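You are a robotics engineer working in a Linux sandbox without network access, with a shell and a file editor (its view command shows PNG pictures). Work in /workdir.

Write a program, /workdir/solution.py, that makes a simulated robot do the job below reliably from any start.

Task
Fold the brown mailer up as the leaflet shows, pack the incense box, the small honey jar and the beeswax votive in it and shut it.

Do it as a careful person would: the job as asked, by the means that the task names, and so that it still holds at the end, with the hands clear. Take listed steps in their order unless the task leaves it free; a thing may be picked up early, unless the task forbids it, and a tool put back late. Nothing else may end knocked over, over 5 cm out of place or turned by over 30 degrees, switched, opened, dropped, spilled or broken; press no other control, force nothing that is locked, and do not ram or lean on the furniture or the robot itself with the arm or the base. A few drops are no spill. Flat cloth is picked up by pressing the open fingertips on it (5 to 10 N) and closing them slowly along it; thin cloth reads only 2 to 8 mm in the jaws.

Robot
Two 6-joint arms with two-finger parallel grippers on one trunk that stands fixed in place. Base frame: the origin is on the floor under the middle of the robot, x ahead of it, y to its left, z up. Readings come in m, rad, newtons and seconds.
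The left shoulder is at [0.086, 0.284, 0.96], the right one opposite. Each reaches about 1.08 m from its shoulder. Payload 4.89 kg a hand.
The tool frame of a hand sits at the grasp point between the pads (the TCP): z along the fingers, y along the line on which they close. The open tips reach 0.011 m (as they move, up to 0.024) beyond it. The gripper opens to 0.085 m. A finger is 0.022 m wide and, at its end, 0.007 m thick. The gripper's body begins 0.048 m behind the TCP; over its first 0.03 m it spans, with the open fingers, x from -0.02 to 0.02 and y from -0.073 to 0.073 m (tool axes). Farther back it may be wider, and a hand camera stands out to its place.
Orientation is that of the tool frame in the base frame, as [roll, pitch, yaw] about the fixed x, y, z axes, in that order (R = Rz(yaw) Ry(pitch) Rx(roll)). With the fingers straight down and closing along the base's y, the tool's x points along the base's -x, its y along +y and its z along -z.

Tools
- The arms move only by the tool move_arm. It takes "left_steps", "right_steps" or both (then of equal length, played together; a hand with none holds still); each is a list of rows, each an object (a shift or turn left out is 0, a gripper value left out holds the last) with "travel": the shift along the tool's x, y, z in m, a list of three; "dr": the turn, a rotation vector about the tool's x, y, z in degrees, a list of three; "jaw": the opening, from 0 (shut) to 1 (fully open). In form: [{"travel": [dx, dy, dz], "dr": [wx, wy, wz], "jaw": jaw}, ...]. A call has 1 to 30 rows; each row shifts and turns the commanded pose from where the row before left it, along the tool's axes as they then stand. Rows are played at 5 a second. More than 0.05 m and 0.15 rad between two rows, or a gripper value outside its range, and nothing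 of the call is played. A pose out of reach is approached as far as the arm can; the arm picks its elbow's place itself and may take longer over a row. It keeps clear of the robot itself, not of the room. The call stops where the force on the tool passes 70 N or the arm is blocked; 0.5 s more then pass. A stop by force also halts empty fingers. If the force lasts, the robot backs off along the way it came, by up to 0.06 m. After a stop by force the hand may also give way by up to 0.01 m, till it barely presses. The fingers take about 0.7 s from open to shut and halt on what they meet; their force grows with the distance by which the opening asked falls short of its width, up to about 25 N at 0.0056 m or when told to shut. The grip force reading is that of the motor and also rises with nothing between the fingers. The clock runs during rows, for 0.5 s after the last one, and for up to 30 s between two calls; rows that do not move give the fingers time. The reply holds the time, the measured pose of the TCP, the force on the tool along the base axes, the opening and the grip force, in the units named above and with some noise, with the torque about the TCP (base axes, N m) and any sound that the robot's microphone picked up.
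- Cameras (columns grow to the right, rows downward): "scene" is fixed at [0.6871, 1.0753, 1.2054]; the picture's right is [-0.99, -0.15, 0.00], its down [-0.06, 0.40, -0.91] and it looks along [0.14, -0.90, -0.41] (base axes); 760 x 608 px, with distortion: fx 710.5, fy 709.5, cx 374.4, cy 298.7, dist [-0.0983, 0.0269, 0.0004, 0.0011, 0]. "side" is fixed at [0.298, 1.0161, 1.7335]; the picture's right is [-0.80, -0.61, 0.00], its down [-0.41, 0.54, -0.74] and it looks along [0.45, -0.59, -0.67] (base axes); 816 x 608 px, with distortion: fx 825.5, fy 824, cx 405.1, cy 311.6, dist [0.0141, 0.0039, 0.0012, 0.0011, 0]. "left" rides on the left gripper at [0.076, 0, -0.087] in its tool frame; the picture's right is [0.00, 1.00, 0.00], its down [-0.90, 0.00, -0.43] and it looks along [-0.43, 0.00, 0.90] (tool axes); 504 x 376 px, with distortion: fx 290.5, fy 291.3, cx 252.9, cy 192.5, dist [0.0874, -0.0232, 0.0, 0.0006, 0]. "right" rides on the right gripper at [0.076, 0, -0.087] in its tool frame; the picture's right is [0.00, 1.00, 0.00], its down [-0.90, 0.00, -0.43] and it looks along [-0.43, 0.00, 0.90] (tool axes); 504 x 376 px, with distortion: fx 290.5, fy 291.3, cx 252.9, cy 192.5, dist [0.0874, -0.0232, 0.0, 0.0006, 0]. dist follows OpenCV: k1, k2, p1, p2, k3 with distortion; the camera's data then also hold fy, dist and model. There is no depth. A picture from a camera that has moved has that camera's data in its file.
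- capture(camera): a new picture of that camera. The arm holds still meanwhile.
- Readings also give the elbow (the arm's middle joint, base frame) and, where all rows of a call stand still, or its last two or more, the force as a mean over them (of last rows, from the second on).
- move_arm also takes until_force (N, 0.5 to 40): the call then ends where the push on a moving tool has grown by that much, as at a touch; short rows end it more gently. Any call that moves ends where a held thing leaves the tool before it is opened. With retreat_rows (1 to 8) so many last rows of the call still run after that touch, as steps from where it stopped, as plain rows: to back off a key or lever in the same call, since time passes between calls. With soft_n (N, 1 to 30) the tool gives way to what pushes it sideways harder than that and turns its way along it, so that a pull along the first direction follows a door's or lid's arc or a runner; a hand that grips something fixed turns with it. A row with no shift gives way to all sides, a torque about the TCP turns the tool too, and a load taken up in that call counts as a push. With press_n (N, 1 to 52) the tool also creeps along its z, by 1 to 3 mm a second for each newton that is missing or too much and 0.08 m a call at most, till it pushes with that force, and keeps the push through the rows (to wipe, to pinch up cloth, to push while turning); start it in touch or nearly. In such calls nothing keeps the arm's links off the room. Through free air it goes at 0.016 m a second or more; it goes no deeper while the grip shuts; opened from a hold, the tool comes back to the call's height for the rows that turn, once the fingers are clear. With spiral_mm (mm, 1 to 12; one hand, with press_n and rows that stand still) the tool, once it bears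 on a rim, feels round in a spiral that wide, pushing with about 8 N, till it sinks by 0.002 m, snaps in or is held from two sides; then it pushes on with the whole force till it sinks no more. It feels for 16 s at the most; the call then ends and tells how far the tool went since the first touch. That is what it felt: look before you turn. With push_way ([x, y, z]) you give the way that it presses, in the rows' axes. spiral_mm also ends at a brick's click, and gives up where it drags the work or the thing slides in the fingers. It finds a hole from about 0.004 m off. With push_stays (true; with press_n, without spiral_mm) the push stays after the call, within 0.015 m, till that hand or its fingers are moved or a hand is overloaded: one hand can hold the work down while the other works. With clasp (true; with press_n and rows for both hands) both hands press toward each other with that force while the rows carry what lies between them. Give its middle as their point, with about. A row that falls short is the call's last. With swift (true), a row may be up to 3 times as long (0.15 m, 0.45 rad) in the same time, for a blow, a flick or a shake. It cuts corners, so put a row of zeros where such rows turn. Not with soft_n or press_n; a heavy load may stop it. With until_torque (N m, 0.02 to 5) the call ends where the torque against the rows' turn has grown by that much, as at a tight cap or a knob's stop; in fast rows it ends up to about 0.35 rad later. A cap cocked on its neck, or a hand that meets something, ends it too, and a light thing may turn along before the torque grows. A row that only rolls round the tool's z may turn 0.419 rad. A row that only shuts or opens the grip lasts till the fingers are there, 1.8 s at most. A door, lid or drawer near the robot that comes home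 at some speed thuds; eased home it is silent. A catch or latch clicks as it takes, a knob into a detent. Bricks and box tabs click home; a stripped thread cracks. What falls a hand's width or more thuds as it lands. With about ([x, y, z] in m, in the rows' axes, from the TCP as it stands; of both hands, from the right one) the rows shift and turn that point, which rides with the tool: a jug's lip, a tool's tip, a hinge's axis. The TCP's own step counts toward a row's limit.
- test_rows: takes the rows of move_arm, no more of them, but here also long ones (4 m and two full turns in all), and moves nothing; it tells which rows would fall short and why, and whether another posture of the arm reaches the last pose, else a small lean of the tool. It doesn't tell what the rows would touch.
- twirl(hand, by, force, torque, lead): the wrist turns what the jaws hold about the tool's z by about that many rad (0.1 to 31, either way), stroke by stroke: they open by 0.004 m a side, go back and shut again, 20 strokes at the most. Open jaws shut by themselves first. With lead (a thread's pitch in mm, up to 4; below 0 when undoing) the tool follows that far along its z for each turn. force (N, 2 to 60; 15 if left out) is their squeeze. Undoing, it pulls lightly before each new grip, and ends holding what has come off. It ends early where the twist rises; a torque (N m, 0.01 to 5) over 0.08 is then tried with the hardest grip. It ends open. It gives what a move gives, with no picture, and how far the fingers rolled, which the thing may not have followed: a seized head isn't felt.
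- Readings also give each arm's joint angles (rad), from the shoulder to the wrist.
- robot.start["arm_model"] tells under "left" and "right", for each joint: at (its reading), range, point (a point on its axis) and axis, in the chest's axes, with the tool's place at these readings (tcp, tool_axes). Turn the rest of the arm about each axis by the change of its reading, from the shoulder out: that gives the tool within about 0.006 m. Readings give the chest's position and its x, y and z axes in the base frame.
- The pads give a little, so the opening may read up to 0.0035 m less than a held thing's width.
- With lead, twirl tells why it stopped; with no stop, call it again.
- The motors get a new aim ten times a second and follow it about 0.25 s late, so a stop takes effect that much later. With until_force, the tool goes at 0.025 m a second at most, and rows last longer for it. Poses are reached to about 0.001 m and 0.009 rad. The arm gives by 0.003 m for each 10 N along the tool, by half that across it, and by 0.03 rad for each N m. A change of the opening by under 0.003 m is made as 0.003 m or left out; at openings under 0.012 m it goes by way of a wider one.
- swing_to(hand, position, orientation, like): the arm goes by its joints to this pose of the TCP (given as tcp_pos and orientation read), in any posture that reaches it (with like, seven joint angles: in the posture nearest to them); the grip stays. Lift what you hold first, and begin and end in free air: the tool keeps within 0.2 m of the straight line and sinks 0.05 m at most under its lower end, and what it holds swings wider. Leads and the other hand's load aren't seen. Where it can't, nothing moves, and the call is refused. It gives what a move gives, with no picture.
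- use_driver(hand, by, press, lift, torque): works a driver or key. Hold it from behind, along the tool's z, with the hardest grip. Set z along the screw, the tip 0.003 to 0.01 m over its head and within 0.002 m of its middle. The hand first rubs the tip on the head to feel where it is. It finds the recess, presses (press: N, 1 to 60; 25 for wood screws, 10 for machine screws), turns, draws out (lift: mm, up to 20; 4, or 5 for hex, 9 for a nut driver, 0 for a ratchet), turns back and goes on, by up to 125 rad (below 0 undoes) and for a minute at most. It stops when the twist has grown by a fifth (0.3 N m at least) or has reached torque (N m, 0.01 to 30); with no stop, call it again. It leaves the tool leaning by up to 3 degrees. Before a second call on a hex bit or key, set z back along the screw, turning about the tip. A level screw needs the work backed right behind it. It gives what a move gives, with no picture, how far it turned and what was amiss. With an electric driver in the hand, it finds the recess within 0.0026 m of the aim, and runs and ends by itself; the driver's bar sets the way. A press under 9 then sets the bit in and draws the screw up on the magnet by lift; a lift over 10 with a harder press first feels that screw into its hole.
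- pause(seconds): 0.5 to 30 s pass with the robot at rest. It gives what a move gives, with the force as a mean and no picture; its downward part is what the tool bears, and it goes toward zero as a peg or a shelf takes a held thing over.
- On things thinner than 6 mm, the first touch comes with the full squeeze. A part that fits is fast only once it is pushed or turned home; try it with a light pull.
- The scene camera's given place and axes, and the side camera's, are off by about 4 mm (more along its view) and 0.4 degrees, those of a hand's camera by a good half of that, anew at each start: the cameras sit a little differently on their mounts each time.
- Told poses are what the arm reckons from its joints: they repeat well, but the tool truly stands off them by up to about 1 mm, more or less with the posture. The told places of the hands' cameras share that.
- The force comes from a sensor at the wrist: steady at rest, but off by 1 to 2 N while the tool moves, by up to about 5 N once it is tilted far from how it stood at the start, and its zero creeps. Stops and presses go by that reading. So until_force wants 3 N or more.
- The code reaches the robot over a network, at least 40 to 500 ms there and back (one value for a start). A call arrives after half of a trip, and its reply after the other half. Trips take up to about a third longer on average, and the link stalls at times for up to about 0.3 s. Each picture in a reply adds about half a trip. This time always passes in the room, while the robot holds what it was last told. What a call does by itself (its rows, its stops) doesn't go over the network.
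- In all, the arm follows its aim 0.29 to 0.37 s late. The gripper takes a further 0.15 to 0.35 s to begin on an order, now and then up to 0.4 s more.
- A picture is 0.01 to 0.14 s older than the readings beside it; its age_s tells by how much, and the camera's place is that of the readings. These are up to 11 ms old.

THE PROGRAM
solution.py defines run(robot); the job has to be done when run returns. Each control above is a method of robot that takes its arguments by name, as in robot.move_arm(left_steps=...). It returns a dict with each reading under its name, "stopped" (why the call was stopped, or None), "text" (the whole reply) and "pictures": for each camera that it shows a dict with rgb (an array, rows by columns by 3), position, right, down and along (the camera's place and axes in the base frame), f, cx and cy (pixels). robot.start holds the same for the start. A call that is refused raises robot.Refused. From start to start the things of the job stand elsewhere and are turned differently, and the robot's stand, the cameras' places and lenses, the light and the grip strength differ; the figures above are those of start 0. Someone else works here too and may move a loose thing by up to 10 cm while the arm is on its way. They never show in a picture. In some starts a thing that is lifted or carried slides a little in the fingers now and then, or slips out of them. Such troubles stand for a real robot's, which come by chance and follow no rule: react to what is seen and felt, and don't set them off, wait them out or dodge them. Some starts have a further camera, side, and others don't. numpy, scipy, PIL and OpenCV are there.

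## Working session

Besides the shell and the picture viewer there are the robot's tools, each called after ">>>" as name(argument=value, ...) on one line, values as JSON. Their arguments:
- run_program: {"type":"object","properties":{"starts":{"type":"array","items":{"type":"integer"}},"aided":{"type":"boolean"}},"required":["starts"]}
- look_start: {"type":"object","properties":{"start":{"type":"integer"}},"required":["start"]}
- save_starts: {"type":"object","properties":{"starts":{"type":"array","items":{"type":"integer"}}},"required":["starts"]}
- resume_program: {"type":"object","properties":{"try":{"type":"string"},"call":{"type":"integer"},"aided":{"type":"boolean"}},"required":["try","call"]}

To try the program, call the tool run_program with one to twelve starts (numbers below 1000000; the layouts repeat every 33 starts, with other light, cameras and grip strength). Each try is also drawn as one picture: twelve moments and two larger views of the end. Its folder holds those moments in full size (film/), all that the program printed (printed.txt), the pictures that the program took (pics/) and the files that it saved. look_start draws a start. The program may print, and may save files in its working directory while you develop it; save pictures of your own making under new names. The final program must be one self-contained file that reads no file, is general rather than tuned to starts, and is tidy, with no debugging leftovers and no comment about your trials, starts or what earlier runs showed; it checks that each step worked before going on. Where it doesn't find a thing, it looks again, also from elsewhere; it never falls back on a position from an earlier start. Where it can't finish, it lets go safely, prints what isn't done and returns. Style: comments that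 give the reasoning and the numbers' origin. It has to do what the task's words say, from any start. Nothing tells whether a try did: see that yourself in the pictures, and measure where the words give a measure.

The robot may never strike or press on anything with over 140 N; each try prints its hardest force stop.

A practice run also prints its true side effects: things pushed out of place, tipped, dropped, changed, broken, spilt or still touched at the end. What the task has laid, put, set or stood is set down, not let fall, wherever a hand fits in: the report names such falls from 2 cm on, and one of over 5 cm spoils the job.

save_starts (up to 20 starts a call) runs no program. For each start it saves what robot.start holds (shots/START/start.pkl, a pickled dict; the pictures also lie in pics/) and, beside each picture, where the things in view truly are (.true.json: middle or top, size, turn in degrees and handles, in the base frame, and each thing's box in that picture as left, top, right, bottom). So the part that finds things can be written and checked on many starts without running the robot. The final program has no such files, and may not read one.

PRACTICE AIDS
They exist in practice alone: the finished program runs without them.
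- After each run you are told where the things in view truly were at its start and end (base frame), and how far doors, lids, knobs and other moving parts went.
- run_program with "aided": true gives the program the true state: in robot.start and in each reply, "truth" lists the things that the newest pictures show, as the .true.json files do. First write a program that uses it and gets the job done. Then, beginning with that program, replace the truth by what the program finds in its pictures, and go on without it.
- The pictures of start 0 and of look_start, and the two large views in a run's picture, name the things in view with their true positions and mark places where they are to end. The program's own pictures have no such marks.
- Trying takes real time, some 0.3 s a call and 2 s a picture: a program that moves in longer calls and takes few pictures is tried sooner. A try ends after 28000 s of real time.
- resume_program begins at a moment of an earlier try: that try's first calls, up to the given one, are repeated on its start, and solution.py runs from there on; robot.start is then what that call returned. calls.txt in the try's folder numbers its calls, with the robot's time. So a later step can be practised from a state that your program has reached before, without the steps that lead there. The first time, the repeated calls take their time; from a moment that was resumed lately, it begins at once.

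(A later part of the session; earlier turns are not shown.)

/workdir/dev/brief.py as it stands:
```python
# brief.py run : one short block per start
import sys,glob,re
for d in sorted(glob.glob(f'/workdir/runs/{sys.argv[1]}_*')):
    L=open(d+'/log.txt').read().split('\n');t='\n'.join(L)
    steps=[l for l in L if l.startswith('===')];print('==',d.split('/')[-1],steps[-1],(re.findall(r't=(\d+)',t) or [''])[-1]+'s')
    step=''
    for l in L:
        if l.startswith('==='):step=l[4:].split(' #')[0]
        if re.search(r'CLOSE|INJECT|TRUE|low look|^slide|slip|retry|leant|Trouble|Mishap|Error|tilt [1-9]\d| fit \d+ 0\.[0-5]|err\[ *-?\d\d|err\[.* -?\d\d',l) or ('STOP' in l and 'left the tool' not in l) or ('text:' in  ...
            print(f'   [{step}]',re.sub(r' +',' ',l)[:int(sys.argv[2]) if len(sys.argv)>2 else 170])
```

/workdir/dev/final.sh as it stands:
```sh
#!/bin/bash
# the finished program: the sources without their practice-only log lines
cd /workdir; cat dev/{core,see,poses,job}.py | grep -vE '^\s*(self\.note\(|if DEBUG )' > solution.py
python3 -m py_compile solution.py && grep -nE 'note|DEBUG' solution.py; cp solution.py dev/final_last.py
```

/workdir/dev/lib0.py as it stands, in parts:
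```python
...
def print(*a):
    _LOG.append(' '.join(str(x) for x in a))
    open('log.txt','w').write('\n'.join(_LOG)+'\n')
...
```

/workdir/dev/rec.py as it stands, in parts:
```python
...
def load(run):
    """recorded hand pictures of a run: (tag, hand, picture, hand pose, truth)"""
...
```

>>> run_program(starts=[103,105,106,107,108,109,110,111], aided=true)

```text
start 103: the program ran to its end; ended at 768 s after 370 calls; force stops 0; side effects: none; picture: runs/057_start103/film.png
truly, at the start (base frame, m): brown mailer middle [0.761, 0.202, 0.741], turned -89.0 degrees; incense box middle [0.916, -0.022, 0.753], turned -90.0 degrees; brown mailer inside top [0.765, 0.202, 0.743], turned -89.0 degrees; small honey jar middle [0.856, 0.552, 0.759], turned -1.0 degrees; beeswax votive middle [0.893, 0.413, 0.756], turned 29.0 degrees; brown mailer left front ear middle [0.677, 0.324, 0.741], turned to -0.0 degrees (shut 90.0, open 0.0); brown mailer right front ear middle [0.681, 0.078, 0.741], turned to -0.0 degrees (shut 90.0, open 0.0); brown mailer front wall middle [0.678, 0.201, 0.741], turned to -0.0 degrees (shut 90.0, open 0.0); brown mailer right inner wall middle [0.763, 0.001, 0.741], turned to 0.0 degrees (shut 90.0, open 0.0); brown mailer right wall top middle [0.763, 0.034, 0.741], turned to 0.0 degrees (shut 90.0, open 0.0); brown mailer left wall top middle [0.758, 0.37, 0.741], turned to 0.0 degrees (shut 90.0, open 0.0); brown mailer left outer wall middle [0.759, 0.336, 0.741], turned to -0.0 degrees (shut 90.0, open 0.0); brown mailer left inner wall middle [0.758, 0.403, 0.741], turned to 0.0 degrees (shut 90.0, open 0.0); brown mailer right outer wall middle [0.762, 0.068, 0.741], turned to -0.0 degrees (shut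 90.0, open 0.0)
truly, at the end (base frame, m): brown mailer middle [0.7, 0.097, 0.741], turned -89.0 degrees; incense box middle [0.704, 0.036, 0.756], turned 0.0 degrees; brown mailer inside top [0.704, 0.097, 0.743], turned -89.0 degrees; small honey jar middle [0.719, 0.097, 0.762], turned -20.0 degrees; beeswax votive middle [0.683, 0.138, 0.76], turned 20.0 degrees; brown mailer right wall top middle [0.701, -0.004, 0.803], turned to 81.6 degrees (shut 90.0, open 0.0); brown mailer left wall top middle [0.699, 0.197, 0.803], turned to 82.5 degrees (shut 90.0, open 0.0); brown mailer right front ear middle [0.671, -0.004, 0.771], turned to 89.5 degrees (shut 90.0, open 0.0); brown mailer left front ear middle [0.669, 0.196, 0.771], turned to 89.5 degrees (shut 90.0, open 0.0); brown mailer right outer wall middle [0.701, -0.007, 0.772], turned to 89.6 degrees (shut 90.0, open 0.0); brown mailer right inner wall middle [0.701, 0.0, 0.774], turned to 97.7 degrees (shut 90.0, open 0.0); brown mailer right lid wing middle [0.702, 0.004, 0.778], turned to 89.0 degrees (shut 90.0, open 0.0); brown mailer left outer wall middle [0.699, 0.2, 0.772], turned to 89.6 degrees (shut 90.0, open 0.0); brown mailer left lid wing middle [0.701, 0.189, 0.778], turned to 89.0 degrees (shut 90.0, open 0.0); brown mailer left inner wall middle [0.699, 0.193, 0.773], turned to 96.7 degrees (shut 90.0, open 0.0); brown mailer right back ear middle [0.73, -0.003, 0.77], turned to 89.5 degrees (shut 90.0, open 0.0)
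truly, parts that move: brown mailer left front ear turns from 90 (shut) to 0 (open) degrees: -0 at the start, -78.8 to 152.4 on the way, 89.5 at the end; brown mailer right front ear turns from 90 (shut) to 0 (open) degrees: -0 at the start, -78.8 to 153.1 on the way, 89.5 at the end; brown mailer front wall turns from 90 (shut) to 0 (open) degrees: -0 at the start, -0 to 163.1 on the way, 89.2 at the end; brown mailer right inner wall turns from 90 (shut) to 0 (open) degrees: 0 at the start, 0 to 105.4 on the way, 97.7 at the end; brown mailer right wall top turns from 90 (shut) to 0 (open) degrees: 0 at the start, 0 to 99 on the way, 81.6 at the end; brown mailer left wall top turns from 90 (shut) to 0 (open) degrees: 0 at the start, 0 to 90.2 on the way, 82.5 at the end; brown mailer left outer wall turns from 90 (shut) to 0 (open) degrees: -0 at the start, -0.1 to 90.2 on the way, 89.6 at the end; brown mailer left inner wall turns from 90 (shut) to 0 (open) degrees: 0 at the start, 0 to 110.2 on the way, 96.7 at the end

start 105: the program ran to its end; ended at 749 s after 326 calls; force stops 0; side effects: none; picture: runs/057_start105/film.png
truly, at the start (base frame, m): brown mailer middle [0.837, 0.289, 0.741], turned 105.0 degrees; incense box middle [0.947, 0.008, 0.753], turned -36.0 degrees; brown mailer inside top [0.833, 0.288, 0.743], turned 105.0 degrees; small honey jar middle [0.989, 0.561, 0.759], turned 111.0 degrees; beeswax votive middle [0.699, 0.604, 0.756], turned -123.0 degrees; brown mailer right lid wing middle [0.648, 0.356, 0.741], turned to 0.0 degrees (shut 90.0, open 0.0); brown mailer left lid wing middle [0.708, 0.135, 0.741], turned to 0.0 degrees (shut 90.0, open 0.0); brown mailer right back ear middle [0.725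, 0.386, 0.741], turned to 0.0 degrees (shut 90.0, open 0.0); brown mailer tuck flap middle [0.603, 0.225, 0.741], turned to -0.0 degrees (shut 90.0, open 0.0); brown mailer right inner wall middle [0.784, 0.483, 0.741], turned to 0.0 degrees (shut 90.0, open 0.0); brown mailer left back ear middle [0.79, 0.149, 0.741], turned to 0.0 degrees (shut 90.0, open 0.0)
truly, at the end (base frame, m): brown mailer middle [0.698, 0.098, 0.741], turned -90.0 degrees; incense box middle [0.7, 0.036, 0.756], turned -1.0 degrees; brown mailer inside top [0.702, 0.098, 0.743], turned -90.0 degrees; small honey jar middle [0.717, 0.098, 0.762], turned 92.0 degrees; beeswax votive middle [0.678, 0.139, 0.76], turned -153.0 degrees; brown mailer right wall top middle [0.698, -0.002, 0.803], turned to 82.6 degrees (shut 90.0, open 0.0); brown mailer left wall top middle [0.698, 0.198, 0.803], turned to 82.5 degrees (shut 90.0, open 0.0); brown mailer right front ear middle [0.668, -0.002, 0.771], turned to 89.5 degrees (shut 90.0, open 0.0); brown mailer left front ear middle [0.668, 0.198, 0.771], turned to 89.5 degrees (shut 90.0, open 0.0); brown mailer right outer wall middle [0.698, -0.006, 0.772], turned to 89.6 degrees (shut 90.0, open 0.0); brown mailer left outer wall middle [0.698, 0.201, 0.772], turned to 89.6 degrees (shut 90.0, open 0.0); brown mailer right lid wing middle [0.699, 0.006, 0.778], turned to 89.0 degrees (shut 90.0, open 0.0); brown mailer right inner wall middle [0.698, 0.002, 0.773], turned to 96.7 degrees (shut 90.0, open 0.0); brown mailer left lid wing middle [0.7, 0.19, 0.778], turned to 89.0 degrees (shut 90.0, open 0.0); brown mailer left inner wall middle [0.698, 0.194, 0.773], turned to 96.7 degrees (shut 90.0, open 0.0); brown mailer right back ear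 middle [0.727, -0.002, 0.77], turned to 89.5 degrees (shut 90.0, open 0.0)
truly, parts that move: brown mailer right lid wing turns from 90 (shut) to 0 (open) degrees: 0 at the start, 0 to 167 on the way, 89 at the end; brown mailer left lid wing turns from 90 (shut) to 0 (open) degrees: 0 at the start, 0 to 165.6 on the way, 89 at the end; brown mailer right back ear turns from 90 (shut) to 0 (open) degrees: 0 at the start, -78.8 to 155.1 on the way, 89.5 at the end; brown mailer tuck flap turns from 90 (shut) to 0 (open) degrees: -0 at the start, -5 to 118.7 on the way, 88.1 at the end; brown mailer right inner wall turns from 90 (shut) to 0 (open) degrees: 0 at the start, 0 to 106.1 on the way, 96.7 at the end; brown mailer left back ear turns from 90 (shut) to 0 (open) degrees: 0 at the start, -78.8 to 154.5 on the way, 89.5 at the end; brown mailer lid turns from 90 (shut) to 0 (open) degrees: -0 at the start, -20.8 to 91.5 on the way, 91.5 at the end; brown mailer back wall turns from 90 (shut) to 0 (open) degrees: -0 at the start, -0 to 163 on the way, 91.3 at the end

start 106: the program ran to its end; ended at 859 s after 346 calls; force stops 0; side effects: none; picture: runs/057_start106/film.png
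truly, at the start (base frame, m): brown mailer middle [0.757, 0.182, 0.741], turned -92.0 degrees; incense box middle [0.918, -0.083, 0.753], turned -110.0 degrees; brown mailer inside top [0.761, 0.182, 0.743], turned -92.0 degrees; small honey jar middle [0.835, 0.632, 0.759], turned 112.0 degrees; beeswax votive middle [0.772, 0.501, 0.756], turned 96.0 degrees; brown mailer right inner wall middle [0.75, -0.019, 0.741], turned to 0.0 degrees (shut 90.0, open 0.0); brown mailer right wall top middle [0.751, 0.014, 0.741], turned to 0.0 degrees (shut 90.0, open 0.0); brown mailer right front ear middle [0.671, 0.062, 0.741], turned to -0.0 degrees (shut 90.0, open 0.0); brown mailer right outer wall middle [0.752, 0.048, 0.741], turned to -0.0 degrees (shut 90.0, open 0.0); brown mailer right back ear middle [0.834, 0.056, 0.741], turned to 0.0 degrees (shut 90.0, open 0.0); brown mailer front wall middle [0.674, 0.185, 0.741], turned to -0.0 degrees (shut 90.0, open 0.0); brown mailer right lid wing middle [0.917, 0.062, 0.741], turned to 0.0 degrees (shut 90.0, open 0.0); brown mailer left inner wall middle [0.764, 0.383, 0.741], turned to 0.0 degrees (shut 90.0, open 0.0); brown mailer left front ear middle [0.68, 0.308, 0.741], turned to -0.0 degrees (shut 90.0, open 0.0); brown mailer left wall top middle [0.763, 0.35, 0.741], turned to 0.0 degrees (shut 90.0, open 0.0); brown mailer back wall middle [0.84, 0.179, 0.741], turned to -0.0 degrees (shut 90.0, open 0.0)
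truly, at the end (base frame, m): brown mailer middle [0.699, 0.097, 0.741], turned -90.0 degrees; incense box middle [0.702, 0.037, 0.756], turned 179.0 degrees; small honey jar middle [0.718, 0.096, 0.762], turned 92.0 degrees; beeswax votive middle [0.683, 0.139, 0.76], turned 76.0 degrees; brown mailer right wall top middle [0.699, -0.003, 0.803], turned to 82.4 degrees (shut 90.0, open 0.0); brown mailer left wall top middle [0.7, 0.198, 0.803], turned to 81.0 degrees (shut 90.0, open 0.0); brown mailer left front ear middle [0.67, 0.198, 0.771], turned to 89.5 degrees (shut 90.0, open 0.0); brown mailer right outer wall middle [0.699, -0.006, 0.772], turned to 89.6 degrees (shut 90.0, open 0.0); brown mailer left outer wall middle [0.7, 0.201, 0.772], turned to 89.6 degrees (shut 90.0, open 0.0); brown mailer right lid wing middle [0.7, 0.005, 0.778], turned to 89.0 degrees (shut 90.0, open 0.0); brown mailer right inner wall middle [0.699, 0.001, 0.773], turned to 96.9 degrees (shut 90.0, open 0.0); brown mailer left inner wall middle [0.7, 0.194, 0.774], turned to 98.3 degrees (shut 90.0, open 0.0); brown mailer left lid wing middle [0.701, 0.189, 0.778], turned to 89.9 degrees (shut 90.0, open 0.0); brown mailer right back ear middle [0.728, -0.003, 0.77], turned to 89.5 degrees (shut 90.0, open 0.0); brown mailer left back ear middle [0.729, 0.197, 0.77], turned to 89.5 degrees (shut 90.0, open 0.0); brown mailer front wall middle [0.647, 0.098, 0.772], turned to 89.2 degrees (shut 90.0, open 0.0)
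truly, parts that move: brown mailer right inner wall turns from 90 (shut) to 0 (open) degrees: 0 at the start, 0 to 105 on the way, 96.9 at the end; brown mailer right wall top turns from 90 (shut) to 0 (open) degrees: 0 at the start, 0 to 99 on the way, 82.4 at the end; brown mailer right front ear turns from 90 (shut) to 0 (open) degrees: -0 at the start, -77.6 to 152.1 on the way, 89.5 at the end; brown mailer right outer wall turns from 90 (shut) to 0 (open) degrees: -0 at the start, -0 to 90.3 on the way, 89.6 at the end; brown mailer right back ear turns from 90 (shut) to 0 (open) degrees: 0 at the start, -78.5 to 154.9 on the way, 89.5 at the end; brown mailer front wall turns from 90 (shut) to 0 (open) degrees: -0 at the start, -0 to 162.7 on the way, 89.2 at the end; brown mailer right lid wing turns from 90 (shut) to 0 (open) degrees: 0 at the start, 0 to 163.5 on the way, 89 at the end; brown mailer left inner wall turns from 90 (shut) to 0 (open) degrees: 0 at the start, 0 to 108.9 on the way, 98.3 at the end

start 107: the program ran to its end; ended at 900 s after 391 calls; force stops 0; side effects: none; picture: runs/057_start107/film.png
truly, at the start (base frame, m): brown mailer middle [0.734, 0.227, 0.741], turned -56.0 degrees; incense box middle [0.797, -0.097, 0.753], turned 124.0 degrees; brown mailer inside top [0.738, 0.23, 0.743], turned -56.0 degrees; small honey jar middle [0.871, 0.457, 0.759], turned 40.0 degrees; beeswax votive middle [0.868, 0.591, 0.756], turned -170.0 degrees; brown mailer left inner wall middle [0.623, 0.395, 0.741], turned to 0.0 degrees (shut 90.0, open 0.0); brown mailer left wall top middle [0.641, 0.367, 0.741], turned to 0.0 degrees (shut 90.0, open 0.0); brown mailer left outer wall middle [0.66, 0.339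, 0.741], turned to -0.0 degrees (shut 90.0, open 0.0); brown mailer left front ear middle [0.598, 0.284, 0.741], turned to -0.0 degrees (shut 90.0, open 0.0); brown mailer left back ear middle [0.734, 0.375, 0.741], turned to 0.0 degrees (shut 90.0, open 0.0); brown mailer right front ear middle [0.735, 0.08, 0.741], turned to -0.0 degrees (shut 90.0, open 0.0); brown mailer front wall middle [0.665, 0.181, 0.741], turned to -0.0 degrees (shut 90.0, open 0.0); brown mailer left lid wing middle [0.808, 0.414, 0.741], turned to 0.0 degrees (shut 90.0, open 0.0); brown mailer right outer wall middle [0.809, 0.116, 0.741], turned to -0.0 degrees (shut 90.0, open 0.0); brown mailer back wall middle [0.803, 0.274, 0.741], turned to -0.0 degrees (shut 90.0, open 0.0); brown mailer right wall top middle [0.827, 0.088, 0.741], turned to 0.0 degrees (shut 90.0, open 0.0)
truly, at the end (base frame, m): brown mailer middle [0.704, 0.098, 0.741], turned -90.0 degrees; small honey jar middle [0.724, 0.096, 0.762], turned 11.0 degrees; beeswax votive middle [0.685, 0.139, 0.76], turned 170.0 degrees; brown mailer right wall top middle [0.704, -0.003, 0.803], turned to 83.4 degrees (shut 90.0, open 0.0); brown mailer left wall top middle [0.705, 0.198, 0.803], turned to 81.9 degrees (shut 90.0, open 0.0); brown mailer right front ear middle [0.674, -0.002, 0.771], turned to 89.5 degrees (shut 90.0, open 0.0); brown mailer left front ear middle [0.675, 0.198, 0.771], turned to 89.5 degrees (shut 90.0, open 0.0); brown mailer right outer wall middle [0.704, -0.006, 0.772], turned to 89.6 degrees (shut 90.0, open 0.0); brown mailer right lid wing middle [0.705, 0.005, 0.778], turned to 89.0 degrees (shut 90.0, open 0.0); brown mailer right inner wall middle [0.704, 0.001, 0.773], turned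 to 95.9 degrees (shut 90.0, open 0.0); brown mailer left outer wall middle [0.705, 0.201, 0.772], turned to 89.6 degrees (shut 90.0, open 0.0); brown mailer left inner wall middle [0.705, 0.194, 0.773], turned to 97.4 degrees (shut 90.0, open 0.0); brown mailer left lid wing middle [0.706, 0.19, 0.778], turned to 89.0 degrees (shut 90.0, open 0.0); brown mailer right back ear middle [0.733, -0.003, 0.77], turned to 89.5 degrees (shut 90.0, open 0.0); brown mailer left back ear middle [0.734, 0.198, 0.77], turned to 89.5 degrees (shut 90.0, open 0.0); brown mailer front wall middle [0.651, 0.098, 0.772], turned to 89.2 degrees (shut 90.0, open 0.0)
truly, parts that move: brown mailer left inner wall turns from 90 (shut) to 0 (open) degrees: 0 at the start, 0 to 109 on the way, 97.4 at the end; brown mailer left wall top turns from 90 (shut) to 0 (open) degrees: 0 at the start, 0 to 97 on the way, 81.9 at the end; brown mailer left outer wall turns from 90 (shut) to 0 (open) degrees: -0 at the start, -0.1 to 90.4 on the way, 89.6 at the end; brown mailer left front ear turns from 90 (shut) to 0 (open) degrees: -0 at the start, -78.8 to 151.6 on the way, 89.5 at the end; brown mailer left back ear turns from 90 (shut) to 0 (open) degrees: 0 at the start, -78.8 to 158.3 on the way, 89.5 at the end; brown mailer right front ear turns from 90 (shut) to 0 (open) degrees: -0 at the start, -78.8 to 153.1 on the way, 89.5 at the end; brown mailer front wall turns from 90 (shut) to 0 (open) degrees: -0 at the start, -0 to 163.3 on the way, 89.2 at the end; brown mailer left lid wing turns from 90 (shut) to 0 (open) degrees: 0 at the start, 0 to 166 on the way, 89 at the end

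start 108: the program ran to its end; ended at 805 s after 372 calls; force stops 0; side effects: none; picture: runs/057_start108/film.png
truly, at the start (base frame, m): brown mailer middle [0.768, 0.264, 0.741], turned -116.0 degrees; incense box middle [0.943, -0.101, 0.753], turned 73.0 degrees; brown mailer inside top [0.772, 0.262, 0.743], turned -116.0 degrees; small honey jar middle [0.744, 0.605, 0.759], turned -161.0 degrees; beeswax votive middle [0.916, 0.564, 0.756], turned 44.0 degrees; brown mailer right inner wall middle [0.679, 0.084, 0.741], turned to 0.0 degrees (shut 90.0, open 0.0); brown mailer right wall top middle [0.694, 0.114, 0.741], turned to 0.0 degrees (shut 90.0, open 0.0); brown mailer right front ear middle [0.641, 0.19, 0.741], turned to -0.0 degrees (shut 90.0, open 0.0); brown mailer right outer wall middle [0.709, 0.144, 0.741], turned to -0.0 degrees (shut 90.0, open 0.0); brown mailer right back ear middle [0.787, 0.118, 0.741], turned to 0.0 degrees (shut 90.0, open 0.0); brown mailer right lid wing middle [0.865, 0.089, 0.741], turned to 0.0 degrees (shut 90.0, open 0.0); brown mailer front wall middle [0.694, 0.301, 0.741], turned to -0.0 degrees (shut 90.0, open 0.0); brown mailer left front ear middle [0.749, 0.411, 0.741], turned to -0.0 degrees (shut 90.0, open 0.0)
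truly, at the end (base frame, m): brown mailer middle [0.697, 0.099, 0.741], turned -91.0 degrees; incense box middle [0.701, 0.038, 0.756], turned -2.0 degrees; brown mailer inside top [0.701, 0.099, 0.743], turned -91.0 degrees; small honey jar middle [0.715, 0.097, 0.762], turned 175.0 degrees; beeswax votive middle [0.676, 0.141, 0.76], turned 23.0 degrees; brown mailer right wall top middle [0.696, -0.001, 0.803], turned to 82.6 degrees (shut 90.0, open 0.0); brown mailer left wall top middle [0.699, 0.199, 0.803], turned to 83.2 degrees (shut 90.0, open 0.0); brown mailer right front ear middle [0.666, -0.001, 0.771], turned to 89.5 degrees (shut 90.0, open 0.0); brown mailer left front ear middle [0.669, 0.199, 0.771], turned to 89.5 degrees (shut 90.0, open 0.0); brown mailer right outer wall middle [0.696, -0.005, 0.772], turned to 89.6 degrees (shut 90.0, open 0.0); brown mailer left outer wall middle [0.699, 0.202, 0.772], turned to 89.6 degrees (shut 90.0, open 0.0); brown mailer right inner wall middle [0.696, 0.003, 0.773], turned to 96.7 degrees (shut 90.0, open 0.0); brown mailer right lid wing middle [0.697, 0.007, 0.778], turned to 90.7 degrees (shut 90.0, open 0.0); brown mailer left lid wing middle [0.7, 0.191, 0.778], turned to 89.0 degrees (shut 90.0, open 0.0); brown mailer left inner wall middle [0.699, 0.195, 0.773], turned to 96.1 degrees (shut 90.0, open 0.0); brown mailer right back ear middle [0.725, -0.002, 0.77], turned to 89.5 degrees (shut 90.0, open 0.0)
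truly, parts that move: brown mailer right inner wall turns from 90 (shut) to 0 (open) degrees: 0 at the start, 0 to 106.4 on the way, 96.7 at the end; brown mailer right wall top turns from 90 (shut) to 0 (open) degrees: 0 at the start, 0 to 98.7 on the way, 82.6 at the end; brown mailer right front ear turns from 90 (shut) to 0 (open) degrees: -0 at the start, -78.8 to 156.2 on the way, 89.5 at the end; brown mailer right outer wall turns from 90 (shut) to 0 (open) degrees: -0 at the start, -0 to 90.4 on the way, 89.6 at the end; brown mailer right back ear turns from 90 (shut) to 0 (open) degrees: 0 at the start, -78.8 to 155.9 on the way, 89.5 at the end; brown mailer right lid wing turns from 90 (shut) to 0 (open) degrees: 0 at the start, 0 to 167.7 on the way, 90.7 at the end; brown mailer front wall turns from 90 (shut) to 0 (open) degrees: -0 at the start, -0 to 163.4 on the way, 89.2 at the end; brown mailer left front ear turns from 90 (shut) to 0 (open) degrees: -0 at the start, -78.8 to 150.8 on the way, 89.5 at the end

start 109: the program ran to its end; ended at 736 s after 361 calls; force stops 0; side effects: none; picture: runs/057_start109/film.png
truly, at the start (base frame, m): brown mailer middle [0.759, 0.183, 0.741], turned -77.0 degrees; incense box middle [0.911, -0.086, 0.753], turned 54.0 degrees; brown mailer inside top [0.763, 0.184, 0.743], turned -77.0 degrees; small honey jar middle [1.006, 0.472, 0.759], turned -72.0 degrees; beeswax votive middle [0.9, 0.545, 0.756], turned -18.0 degrees; brown mailer left inner wall middle [0.714, 0.379, 0.741], turned to 0.0 degrees (shut 90.0, open 0.0); brown mailer left wall top middle [0.722, 0.347, 0.741], turned to 0.0 degrees (shut 90.0, open 0.0); brown mailer left front ear middle [0.652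, 0.284, 0.741], turned to -0.0 degrees (shut 90.0, open 0.0); brown mailer left outer wall middle [0.729, 0.314, 0.741], turned to -0.0 degrees (shut 90.0, open 0.0); brown mailer left back ear middle [0.811, 0.321, 0.741], turned to 0.0 degrees (shut 90.0, open 0.0); brown mailer right front ear middle [0.708, 0.045, 0.741], turned to -0.0 degrees (shut 90.0, open 0.0); brown mailer front wall middle [0.679, 0.164, 0.741], turned to -0.0 degrees (shut 90.0, open 0.0); brown mailer right wall top middle [0.797, 0.019, 0.741], turned to 0.0 degrees (shut 90.0, open 0.0); brown mailer right inner wall middle [0.805, -0.013, 0.741], turned to 0.0 degrees (shut 90.0, open 0.0); brown mailer right outer wall middle [0.79, 0.052, 0.741], turned to -0.0 degrees (shut 90.0, open 0.0); brown mailer left lid wing middle [0.894, 0.331, 0.741], turned to 0.0 degrees (shut 90.0, open 0.0)
truly, at the end (base frame, m): brown mailer middle [0.702, 0.098, 0.741], turned -91.0 degrees; incense box middle [0.703, 0.037, 0.756], turned -1.0 degrees; brown mailer inside top [0.706, 0.098, 0.743], turned -91.0 degrees; small honey jar middle [0.721, 0.098, 0.762], turned -82.0 degrees; beeswax votive middle [0.684, 0.14, 0.76], turned -39.0 degrees; brown mailer right wall top middle [0.7, -0.002, 0.803], turned to 81.8 degrees (shut 90.0, open 0.0); brown mailer left wall top middle [0.703, 0.198, 0.803], turned to 80.1 degrees (shut 90.0, open 0.0); brown mailer right front ear middle [0.671, -0.002, 0.771], turned to 89.5 degrees (shut 90.0, open 0.0); brown mailer left front ear middle [0.673, 0.198, 0.771], turned to 89.5 degrees (shut 90.0, open 0.0); brown mailer right outer wall middle [0.7, -0.006, 0.772], turned to 89.6 degrees (shut 90.0, open 0.0); brown mailer right inner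 wall middle [0.7, 0.002, 0.774], turned to 97.5 degrees (shut 90.0, open 0.0); brown mailer right lid wing middle [0.702, 0.006, 0.778], turned to 89.0 degrees (shut 90.0, open 0.0); brown mailer left outer wall middle [0.703, 0.201, 0.772], turned to 89.6 degrees (shut 90.0, open 0.0); brown mailer left inner wall middle [0.703, 0.194, 0.774], turned to 99.1 degrees (shut 90.0, open 0.0); brown mailer left lid wing middle [0.704, 0.19, 0.778], turned to 89.0 degrees (shut 90.0, open 0.0); brown mailer right back ear middle [0.729, -0.002, 0.77], turned to 89.5 degrees (shut 90.0, open 0.0)
truly, parts that move: brown mailer left inner wall turns from 90 (shut) to 0 (open) degrees: 0 at the start, 0 to 110.5 on the way, 99.1 at the end; brown mailer left wall top turns from 90 (shut) to 0 (open) degrees: 0 at the start, 0 to 91.2 on the way, 80.1 at the end; brown mailer left front ear turns from 90 (shut) to 0 (open) degrees: -0 at the start, -78.6 to 154 on the way, 89.5 at the end; brown mailer left outer wall turns from 90 (shut) to 0 (open) degrees: -0 at the start, -0.1 to 90.5 on the way, 89.6 at the end; brown mailer left back ear turns from 90 (shut) to 0 (open) degrees: 0 at the start, -78.8 to 156.9 on the way, 89.5 at the end; brown mailer right front ear turns from 90 (shut) to 0 (open) degrees: -0 at the start, -78.6 to 151.1 on the way, 89.5 at the end; brown mailer front wall turns from 90 (shut) to 0 (open) degrees: -0 at the start, -0 to 163.1 on the way, 89.2 at the end; brown mailer right wall top turns from 90 (shut) to 0 (open) degrees: 0 at the start, 0 to 99.2 on the way, 81.8 at the end

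start 110: the program ran to its end; ended at 843 s after 363 calls; force stops 0; side effects: none; picture: runs/057_start110/film.png
truly, at the start (base frame, m): brown mailer middle [0.772, 0.211, 0.741], turned -88.0 degrees; incense box middle [0.995, -0.009, 0.753], turned 0.0 degrees; brown mailer inside top [0.776, 0.211, 0.743], turned -88.0 degrees; small honey jar middle [0.776, 0.538, 0.759], turned 58.0 degrees; beeswax votive middle [0.885, 0.55, 0.756], turned 175.0 degrees; brown mailer left front ear middle [0.686, 0.331, 0.741], turned to -0.0 degrees (shut 90.0, open 0.0); brown mailer left inner wall middle [0.765, 0.412, 0.741], turned to 0.0 degrees (shut 90.0, open 0.0); brown mailer left wall top middle [0.766, 0.379, 0.741], turned to 0.0 degrees (shut 90.0, open 0.0); brown mailer left outer wall middle [0.768, 0.345, 0.741], turned to -0.0 degrees (shut 90.0, open 0.0); brown mailer front wall middle [0.69, 0.208, 0.741], turned to -0.0 degrees (shut 90.0, open 0.0); brown mailer right front ear middle [0.695, 0.086, 0.741], turned to -0.0 degrees (shut 90.0, open 0.0); brown mailer left back ear middle [0.849, 0.337, 0.741], turned to 0.0 degrees (shut 90.0, open 0.0); brown mailer right inner wall middle [0.779, 0.01, 0.741], turned to 0.0 degrees (shut 90.0, open 0.0); brown mailer right wall top middle [0.778, 0.044, 0.741], turned to 0.0 degrees (shut 90.0, open 0.0); brown mailer right outer wall middle [0.777, 0.077, 0.741], turned to -0.0 degrees (shut 90.0, open 0.0); brown mailer back wall middle [0.855, 0.214, 0.741], turned to -0.0 degrees (shut 90.0, open 0.0)
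truly, at the end (base frame, m): brown mailer middle [0.702, 0.099, 0.741], turned -91.0 degrees; incense box middle [0.706, 0.038, 0.756], turned -1.0 degrees; brown mailer inside top [0.706, 0.099, 0.743], turned -91.0 degrees; small honey jar middle [0.722, 0.098, 0.762], turned 38.0 degrees; beeswax votive middle [0.686, 0.139, 0.76], turned 155.0 degrees; brown mailer right wall top middle [0.701, -0.001, 0.803], turned to 80.2 degrees (shut 90.0, open 0.0); brown mailer left wall top middle [0.703, 0.199, 0.803], turned to 80.8 degrees (shut 90.0, open 0.0); brown mailer right front ear middle [0.672, -0.001, 0.771], turned to 89.5 degrees (shut 90.0, open 0.0); brown mailer left front ear middle [0.674, 0.199, 0.771], turned to 89.5 degrees (shut 90.0, open 0.0); brown mailer right outer wall middle [0.701, -0.004, 0.772], turned to 89.6 degrees (shut 90.0, open 0.0); brown mailer left outer wall middle [0.704, 0.202, 0.772], turned to 89.6 degrees (shut 90.0, open 0.0); brown mailer right inner wall middle [0.701, 0.003, 0.774], turned to 99.0 degrees (shut 90.0, open 0.0); brown mailer right lid wing middle [0.703, 0.007, 0.778], turned to 89.0 degrees (shut 90.0, open 0.0); brown mailer left inner wall middle [0.703, 0.195, 0.774], turned to 98.4 degrees (shut 90.0, open 0.0); brown mailer left lid wing middle [0.705, 0.191, 0.778], turned to 89.1 degrees (shut 90.0, open 0.0); brown mailer right back ear middle [0.73, -0.001, 0.77], turned to 89.5 degrees (shut 90.0, open 0.0)
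truly, parts that move: brown mailer left front ear turns from 90 (shut) to 0 (open) degrees: -0 at the start, -78.8 to 154.1 on the way, 89.5 at the end; brown mailer left inner wall turns from 90 (shut) to 0 (open) degrees: 0 at the start, 0 to 109.5 on the way, 98.4 at the end; brown mailer left wall top turns from 90 (shut) to 0 (open) degrees: 0 at the start, 0 to 98.5 on the way, 80.8 at the end; brown mailer left outer wall turns from 90 (shut) to 0 (open) degrees: -0 at the start, -0.1 to 90.4 on the way, 89.6 at the end; brown mailer front wall turns from 90 (shut) to 0 (open) degrees: -0 at the start, -0 to 163.1 on the way, 89.3 at the end; brown mailer right front ear turns from 90 (shut) to 0 (open) degrees: -0 at the start, -78.8 to 155 on the way, 89.5 at the end; brown mailer left back ear turns from 90 (shut) to 0 (open) degrees: 0 at the start, -78.8 to 159.7 on the way, 89.5 at the end; brown mailer right inner wall turns from 90 (shut) to 0 (open) degrees: 0 at the start, 0 to 109.6 on the way, 99 at the end

start 111: the program ran to its end; ended at 792 s after 346 calls; force stops 0; side effects: none; picture: runs/057_start111/film.png
truly, at the start (base frame, m): brown mailer middle [0.805, 0.223, 0.741], turned -70.0 degrees; incense box middle [0.896, -0.136, 0.753], turned -26.0 degrees; brown mailer inside top [0.809, 0.225, 0.743], turned -70.0 degrees; small honey jar middle [0.807, 0.544, 0.759], turned 115.0 degrees; beeswax votive middle [0.915, 0.471, 0.756], turned -76.0 degrees; brown mailer left front ear middle [0.687, 0.312, 0.741], turned to -0.0 degrees (shut 90.0, open 0.0); brown mailer left inner wall middle [0.738, 0.413, 0.741], turned to 0.0 degrees (shut 90.0, open 0.0); brown mailer left wall top middle [0.749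, 0.381, 0.741], turned to 0.0 degrees (shut 90.0, open 0.0); brown mailer left outer wall middle [0.76, 0.35, 0.741], turned to -0.0 degrees (shut 90.0, open 0.0); brown mailer right front ear middle [0.77, 0.08, 0.741], turned to -0.0 degrees (shut 90.0, open 0.0); brown mailer front wall middle [0.728, 0.196, 0.741], turned to -0.0 degrees (shut 90.0, open 0.0)
truly, at the end (base frame, m): brown mailer middle [0.696, 0.096, 0.741], turned -90.0 degrees; incense box middle [0.696, 0.036, 0.756], turned 0.0 degrees; brown mailer inside top [0.7, 0.096, 0.743], turned -90.0 degrees; small honey jar middle [0.716, 0.097, 0.762], turned 94.0 degrees; beeswax votive middle [0.677, 0.138, 0.76], turned -86.0 degrees; brown mailer right wall top middle [0.695, -0.004, 0.803], turned to 80.3 degrees (shut 90.0, open 0.0); brown mailer left wall top middle [0.696, 0.197, 0.803], turned to 80.7 degrees (shut 90.0, open 0.0); brown mailer right front ear middle [0.665, -0.003, 0.771], turned to 89.5 degrees (shut 90.0, open 0.0); brown mailer left front ear middle [0.666, 0.197, 0.771], turned to 89.5 degrees (shut 90.0, open 0.0); brown mailer right outer wall middle [0.695, -0.007, 0.772], turned to 89.6 degrees (shut 90.0, open 0.0); brown mailer right inner wall middle [0.695, 0.0, 0.774], turned to 98.9 degrees (shut 90.0, open 0.0); brown mailer right lid wing middle [0.696, 0.004, 0.778], turned to 89.0 degrees (shut 90.0, open 0.0); brown mailer left outer wall middle [0.696, 0.2, 0.772], turned to 89.6 degrees (shut 90.0, open 0.0); brown mailer left inner wall middle [0.696, 0.193, 0.774], turned to 98.5 degrees (shut 90.0, open 0.0); brown mailer left lid wing middle [0.697, 0.189, 0.778], turned to 89.0 degrees (shut 90.0, open 0.0); brown mailer right back ear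 middle [0.724, -0.004, 0.77], turned to 89.5 degrees (shut 90.0, open 0.0)
truly, parts that move: brown mailer left front ear turns from 90 (shut) to 0 (open) degrees: -0 at the start, -78.8 to 155.5 on the way, 89.5 at the end; brown mailer left inner wall turns from 90 (shut) to 0 (open) degrees: 0 at the start, 0 to 109.9 on the way, 98.5 at the end; brown mailer left wall top turns from 90 (shut) to 0 (open) degrees: 0 at the start, 0 to 98.1 on the way, 80.7 at the end; brown mailer left outer wall turns from 90 (shut) to 0 (open) degrees: -0 at the start, -0.1 to 90.4 on the way, 89.6 at the end; brown mailer right front ear turns from 90 (shut) to 0 (open) degrees: -0 at the start, -78.8 to 154.9 on the way, 89.5 at the end; brown mailer front wall turns from 90 (shut) to 0 (open) degrees: -0 at the start, -0 to 163.2 on the way, 89.2 at the end; brown mailer left back ear turns from 90 (shut) to 0 (open) degrees: 0 at the start, -78.8 to 153.1 on the way, 89.5 at the end; brown mailer right inner wall turns from 90 (shut) to 0 (open) degrees: 0 at the start, 0 to 109.5 on the way, 98.9 at the end
```

```bash
cd /workdir && python3 dev/brief.py 057 170 | grep -v "refound.* in\["; grep -h -A1 "set votive" runs/057_*/log.txt | cut -c1-120 | grep -v "^--"
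```

```text
== 057_start103 === END 764s
   [pack] retry after: the votive didn't come between the fingers #282 t=576 
   [shut] low look 86.7100524026944 #369 t=764 
== 057_start105 === END 744s
   [shut] low look 87.29842706565974 #325 t=744 
== 057_start106 === END 853s
   [shut] low look 87.31786552940002 #345 t=853 
== 057_start107 === END 895s
   [lay]  fit 514 0.58
   [lay]  fit 516 0.57
   [shut] low look 87.09400353998473 #390 t=895 
== 057_start108 === END 800s
   [pack] retry after: the honey jar didn't come between the fingers #262 t=560 
   [shut] low look 87.39973634445866 #371 t=800 
== 057_start109 === END 732s
   [lay]  fit 568 0.54
   [lay]  fit 568 0.54
   [pack] retry after: the incense box didn't come between the fingers #233 t=460 
   [shut] low look 87.18360328592343 #360 t=732 
== 057_start110 === END 837s
   [lay]  fit 580 0.53
   [lay]  fit 580 0.54
   [shut] low look 86.97756872970805 #362 t=837 
== 057_start111 === END 787s
   [shut] low look 86.14902987991083 #345 t=787 
set votive -0.9 #297 t=607  | l F[-1  0  0] e[0 0 0] g41.1/21N
released #298 t=609  | l F[-1  0  0] e[0 0 0] g49.6/0N
set votive 0.9 #254 t=580  | l F[0 0 1] e[0 0 0] g40.8/17N
released #255 t=582  | l F[0 0 1] e[0 0 0] g49.6/0N
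set votive 0.2 #274 t=677  | l F[ 0 -1  1] e[0 0 0] g41.2/18N
released #275 t=679  | l F[-1 -1  0] e[0 0 0] g49.6/0N
set votive 2.2 #318 t=726  | l F[1 0 0] e[0 0 0] g40.9/18N
released #319 t=728  | l F[1 0 0] e[0 0 0] g49.6/0N
set votive 1.0 #301 t=641  | l F[0 0 0] e[0 0 0] g41.2/18N
released #302 t=643  | l F[0 0 0] e[0 0 0] g49.7/0N
set votive -0.9 #288 t=579  | l F[ 1 -1  0] e[0 0 0] g41.2/18N
released #289 t=581  | l F[ 0 -1  0] e[0 0 0] g48.8/0N
set votive 1.3 #292 t=671  | l F[0 0 0] e[0 0 0] g41.2/16N
released #293 t=674  | l F[0 0 0] e[0 0 0] g48.7/0N
set votive 0.2 #274 t=616  | l F[0 0 1] e[0 0 0] g41.3/18N
released #275 t=619  | l F[0 0 0] e[0 0 0] g49.6/0N
```

```bash
cd /workdir && for s in 103 108 109; do grep -B2 -A3 "didn't come" runs/057_start$s/log.txt | cut -c1-150; python3 - <<E
import pickle
last={}
for r in pickle.load(open('/workdir/runs/057_start$s/rec.pkl','rb')):
    for n,t in r[4].items():
        if 'mailer' not in n and any(g in n for g in ('incense','honey','votive')):
            if n in last and max(abs(a-b) for a,b in zip(last[n],t['centre']))>0.02: print('  ',r[0],n,last[n],'->',t['centre'])
            last[n]=t['centre']
E
done; dev/final.sh; wc -l solution.py; awk 'length>125' solution.py | wc -l
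```

```text
refound honey jar 0.76 #276 t=563  hon err[ 0.3 -0.5] tilt 0 hon in[ 0. 19. 22.] yaw 69 tilt 0
close look at votive 0.60 #280 t=571  vot err[-1.1  0.6] tilt 0
retry after: the votive didn't come between the fingers #282 t=576 
look #287 t=582 (699,96,-90) err(-0.3,0.1,0.4) Ltop=90/83 Linner=90/97 Rtop=90/81 Rinner=90/98
refound votive 0.78 #287 t=582  vot err[1.1 0.6] tilt 0
close look at votive 0.59 #291 t=590  vot err[-1.1  0.7] tilt 0
   29 incense box [0.916, -0.022, 0.753] -> [0.924, -0.195, 0.753]
   251 incense box [0.924, -0.195, 0.753] -> [0.702, 0.075, 0.756]
   259 incense box [0.702, 0.075, 0.756] -> [0.703, 0.035, 0.756]
   275 small honey jar [0.856, 0.552, 0.759] -> [0.718, 0.096, 0.762]
   286 beeswax votive [0.893, 0.413, 0.756] -> [0.916, 0.363, 0.757]
   302 beeswax votive [0.916, 0.363, 0.757] -> [0.682, 0.137, 0.76]
close look at honey jar 0.78 #258 t=551  hon err[0.9 0.5] tilt 0
gripped honey jar #261 t=558  | l F[0 1 0] e[1 0 0] g40.8/0N
retry after: the honey jar didn't come between the fingers #262 t=560 
   fit 508 0.80
   fit 508 0.80
look #267 t=567 (695,97,-90) err(-0.3,-0.2,0.1) Ltop=90/83 Linner=90/96 Rtop=90/82 Rinner=90/97
   29 incense box [0.943, -0.101, 0.753] -> [0.924, -0.195, 0.753]
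   245 incense box [0.924, -0.195, 0.753] -> [0.7, 0.076, 0.756]
   253 incense box [0.7, 0.076, 0.756] -> [0.699, 0.037, 0.756]
   266 small honey jar [0.744, 0.605, 0.759] -> [0.807, 0.566, 0.759]
   290 small honey jar [0.807, 0.566, 0.759] -> [0.713, 0.096, 0.762]
   306 beeswax votive [0.916, 0.564, 0.756] -> [0.674, 0.14, 0.76]
close look at incense box 0.82 #229 t=451  inc err[ 1.1 -1. ] tilt 0
gripped incense box #232 t=458  | r F[ 0 -1  0] e[0 0 1] g36.8/0N
retry after: the incense box didn't come between the fingers #233 t=460 
look #238 t=466 (698,100,-90) err(0.0,-0.8,0.3) Ltop=90/80 Linner=90/99 Rtop=90/82 Rinner=90/98
refound incense box 0.96 #238 t=466  inc err[ 2.4 -0. ] tilt 0
close look at incense box 0.96 #242 t=475  inc err[ 1.3 -0.6] tilt 0
   30 incense box [0.911, -0.086, 0.753] -> [0.921, -0.195, 0.753]
   237 incense box [0.921, -0.195, 0.753] -> [0.97, -0.226, 0.753]
   253 incense box [0.97, -0.226, 0.753] -> [0.7, 0.075, 0.756]
   261 incense box [0.7, 0.075, 0.756] -> [0.701, 0.036, 0.756]
   277 small honey jar [1.006, 0.472, 0.759] -> [0.718, 0.097, 0.762]
   293 beeswax votive [0.9, 0.545, 0.756] -> [0.681, 0.138, 0.76]
1760 solution.py
0
```

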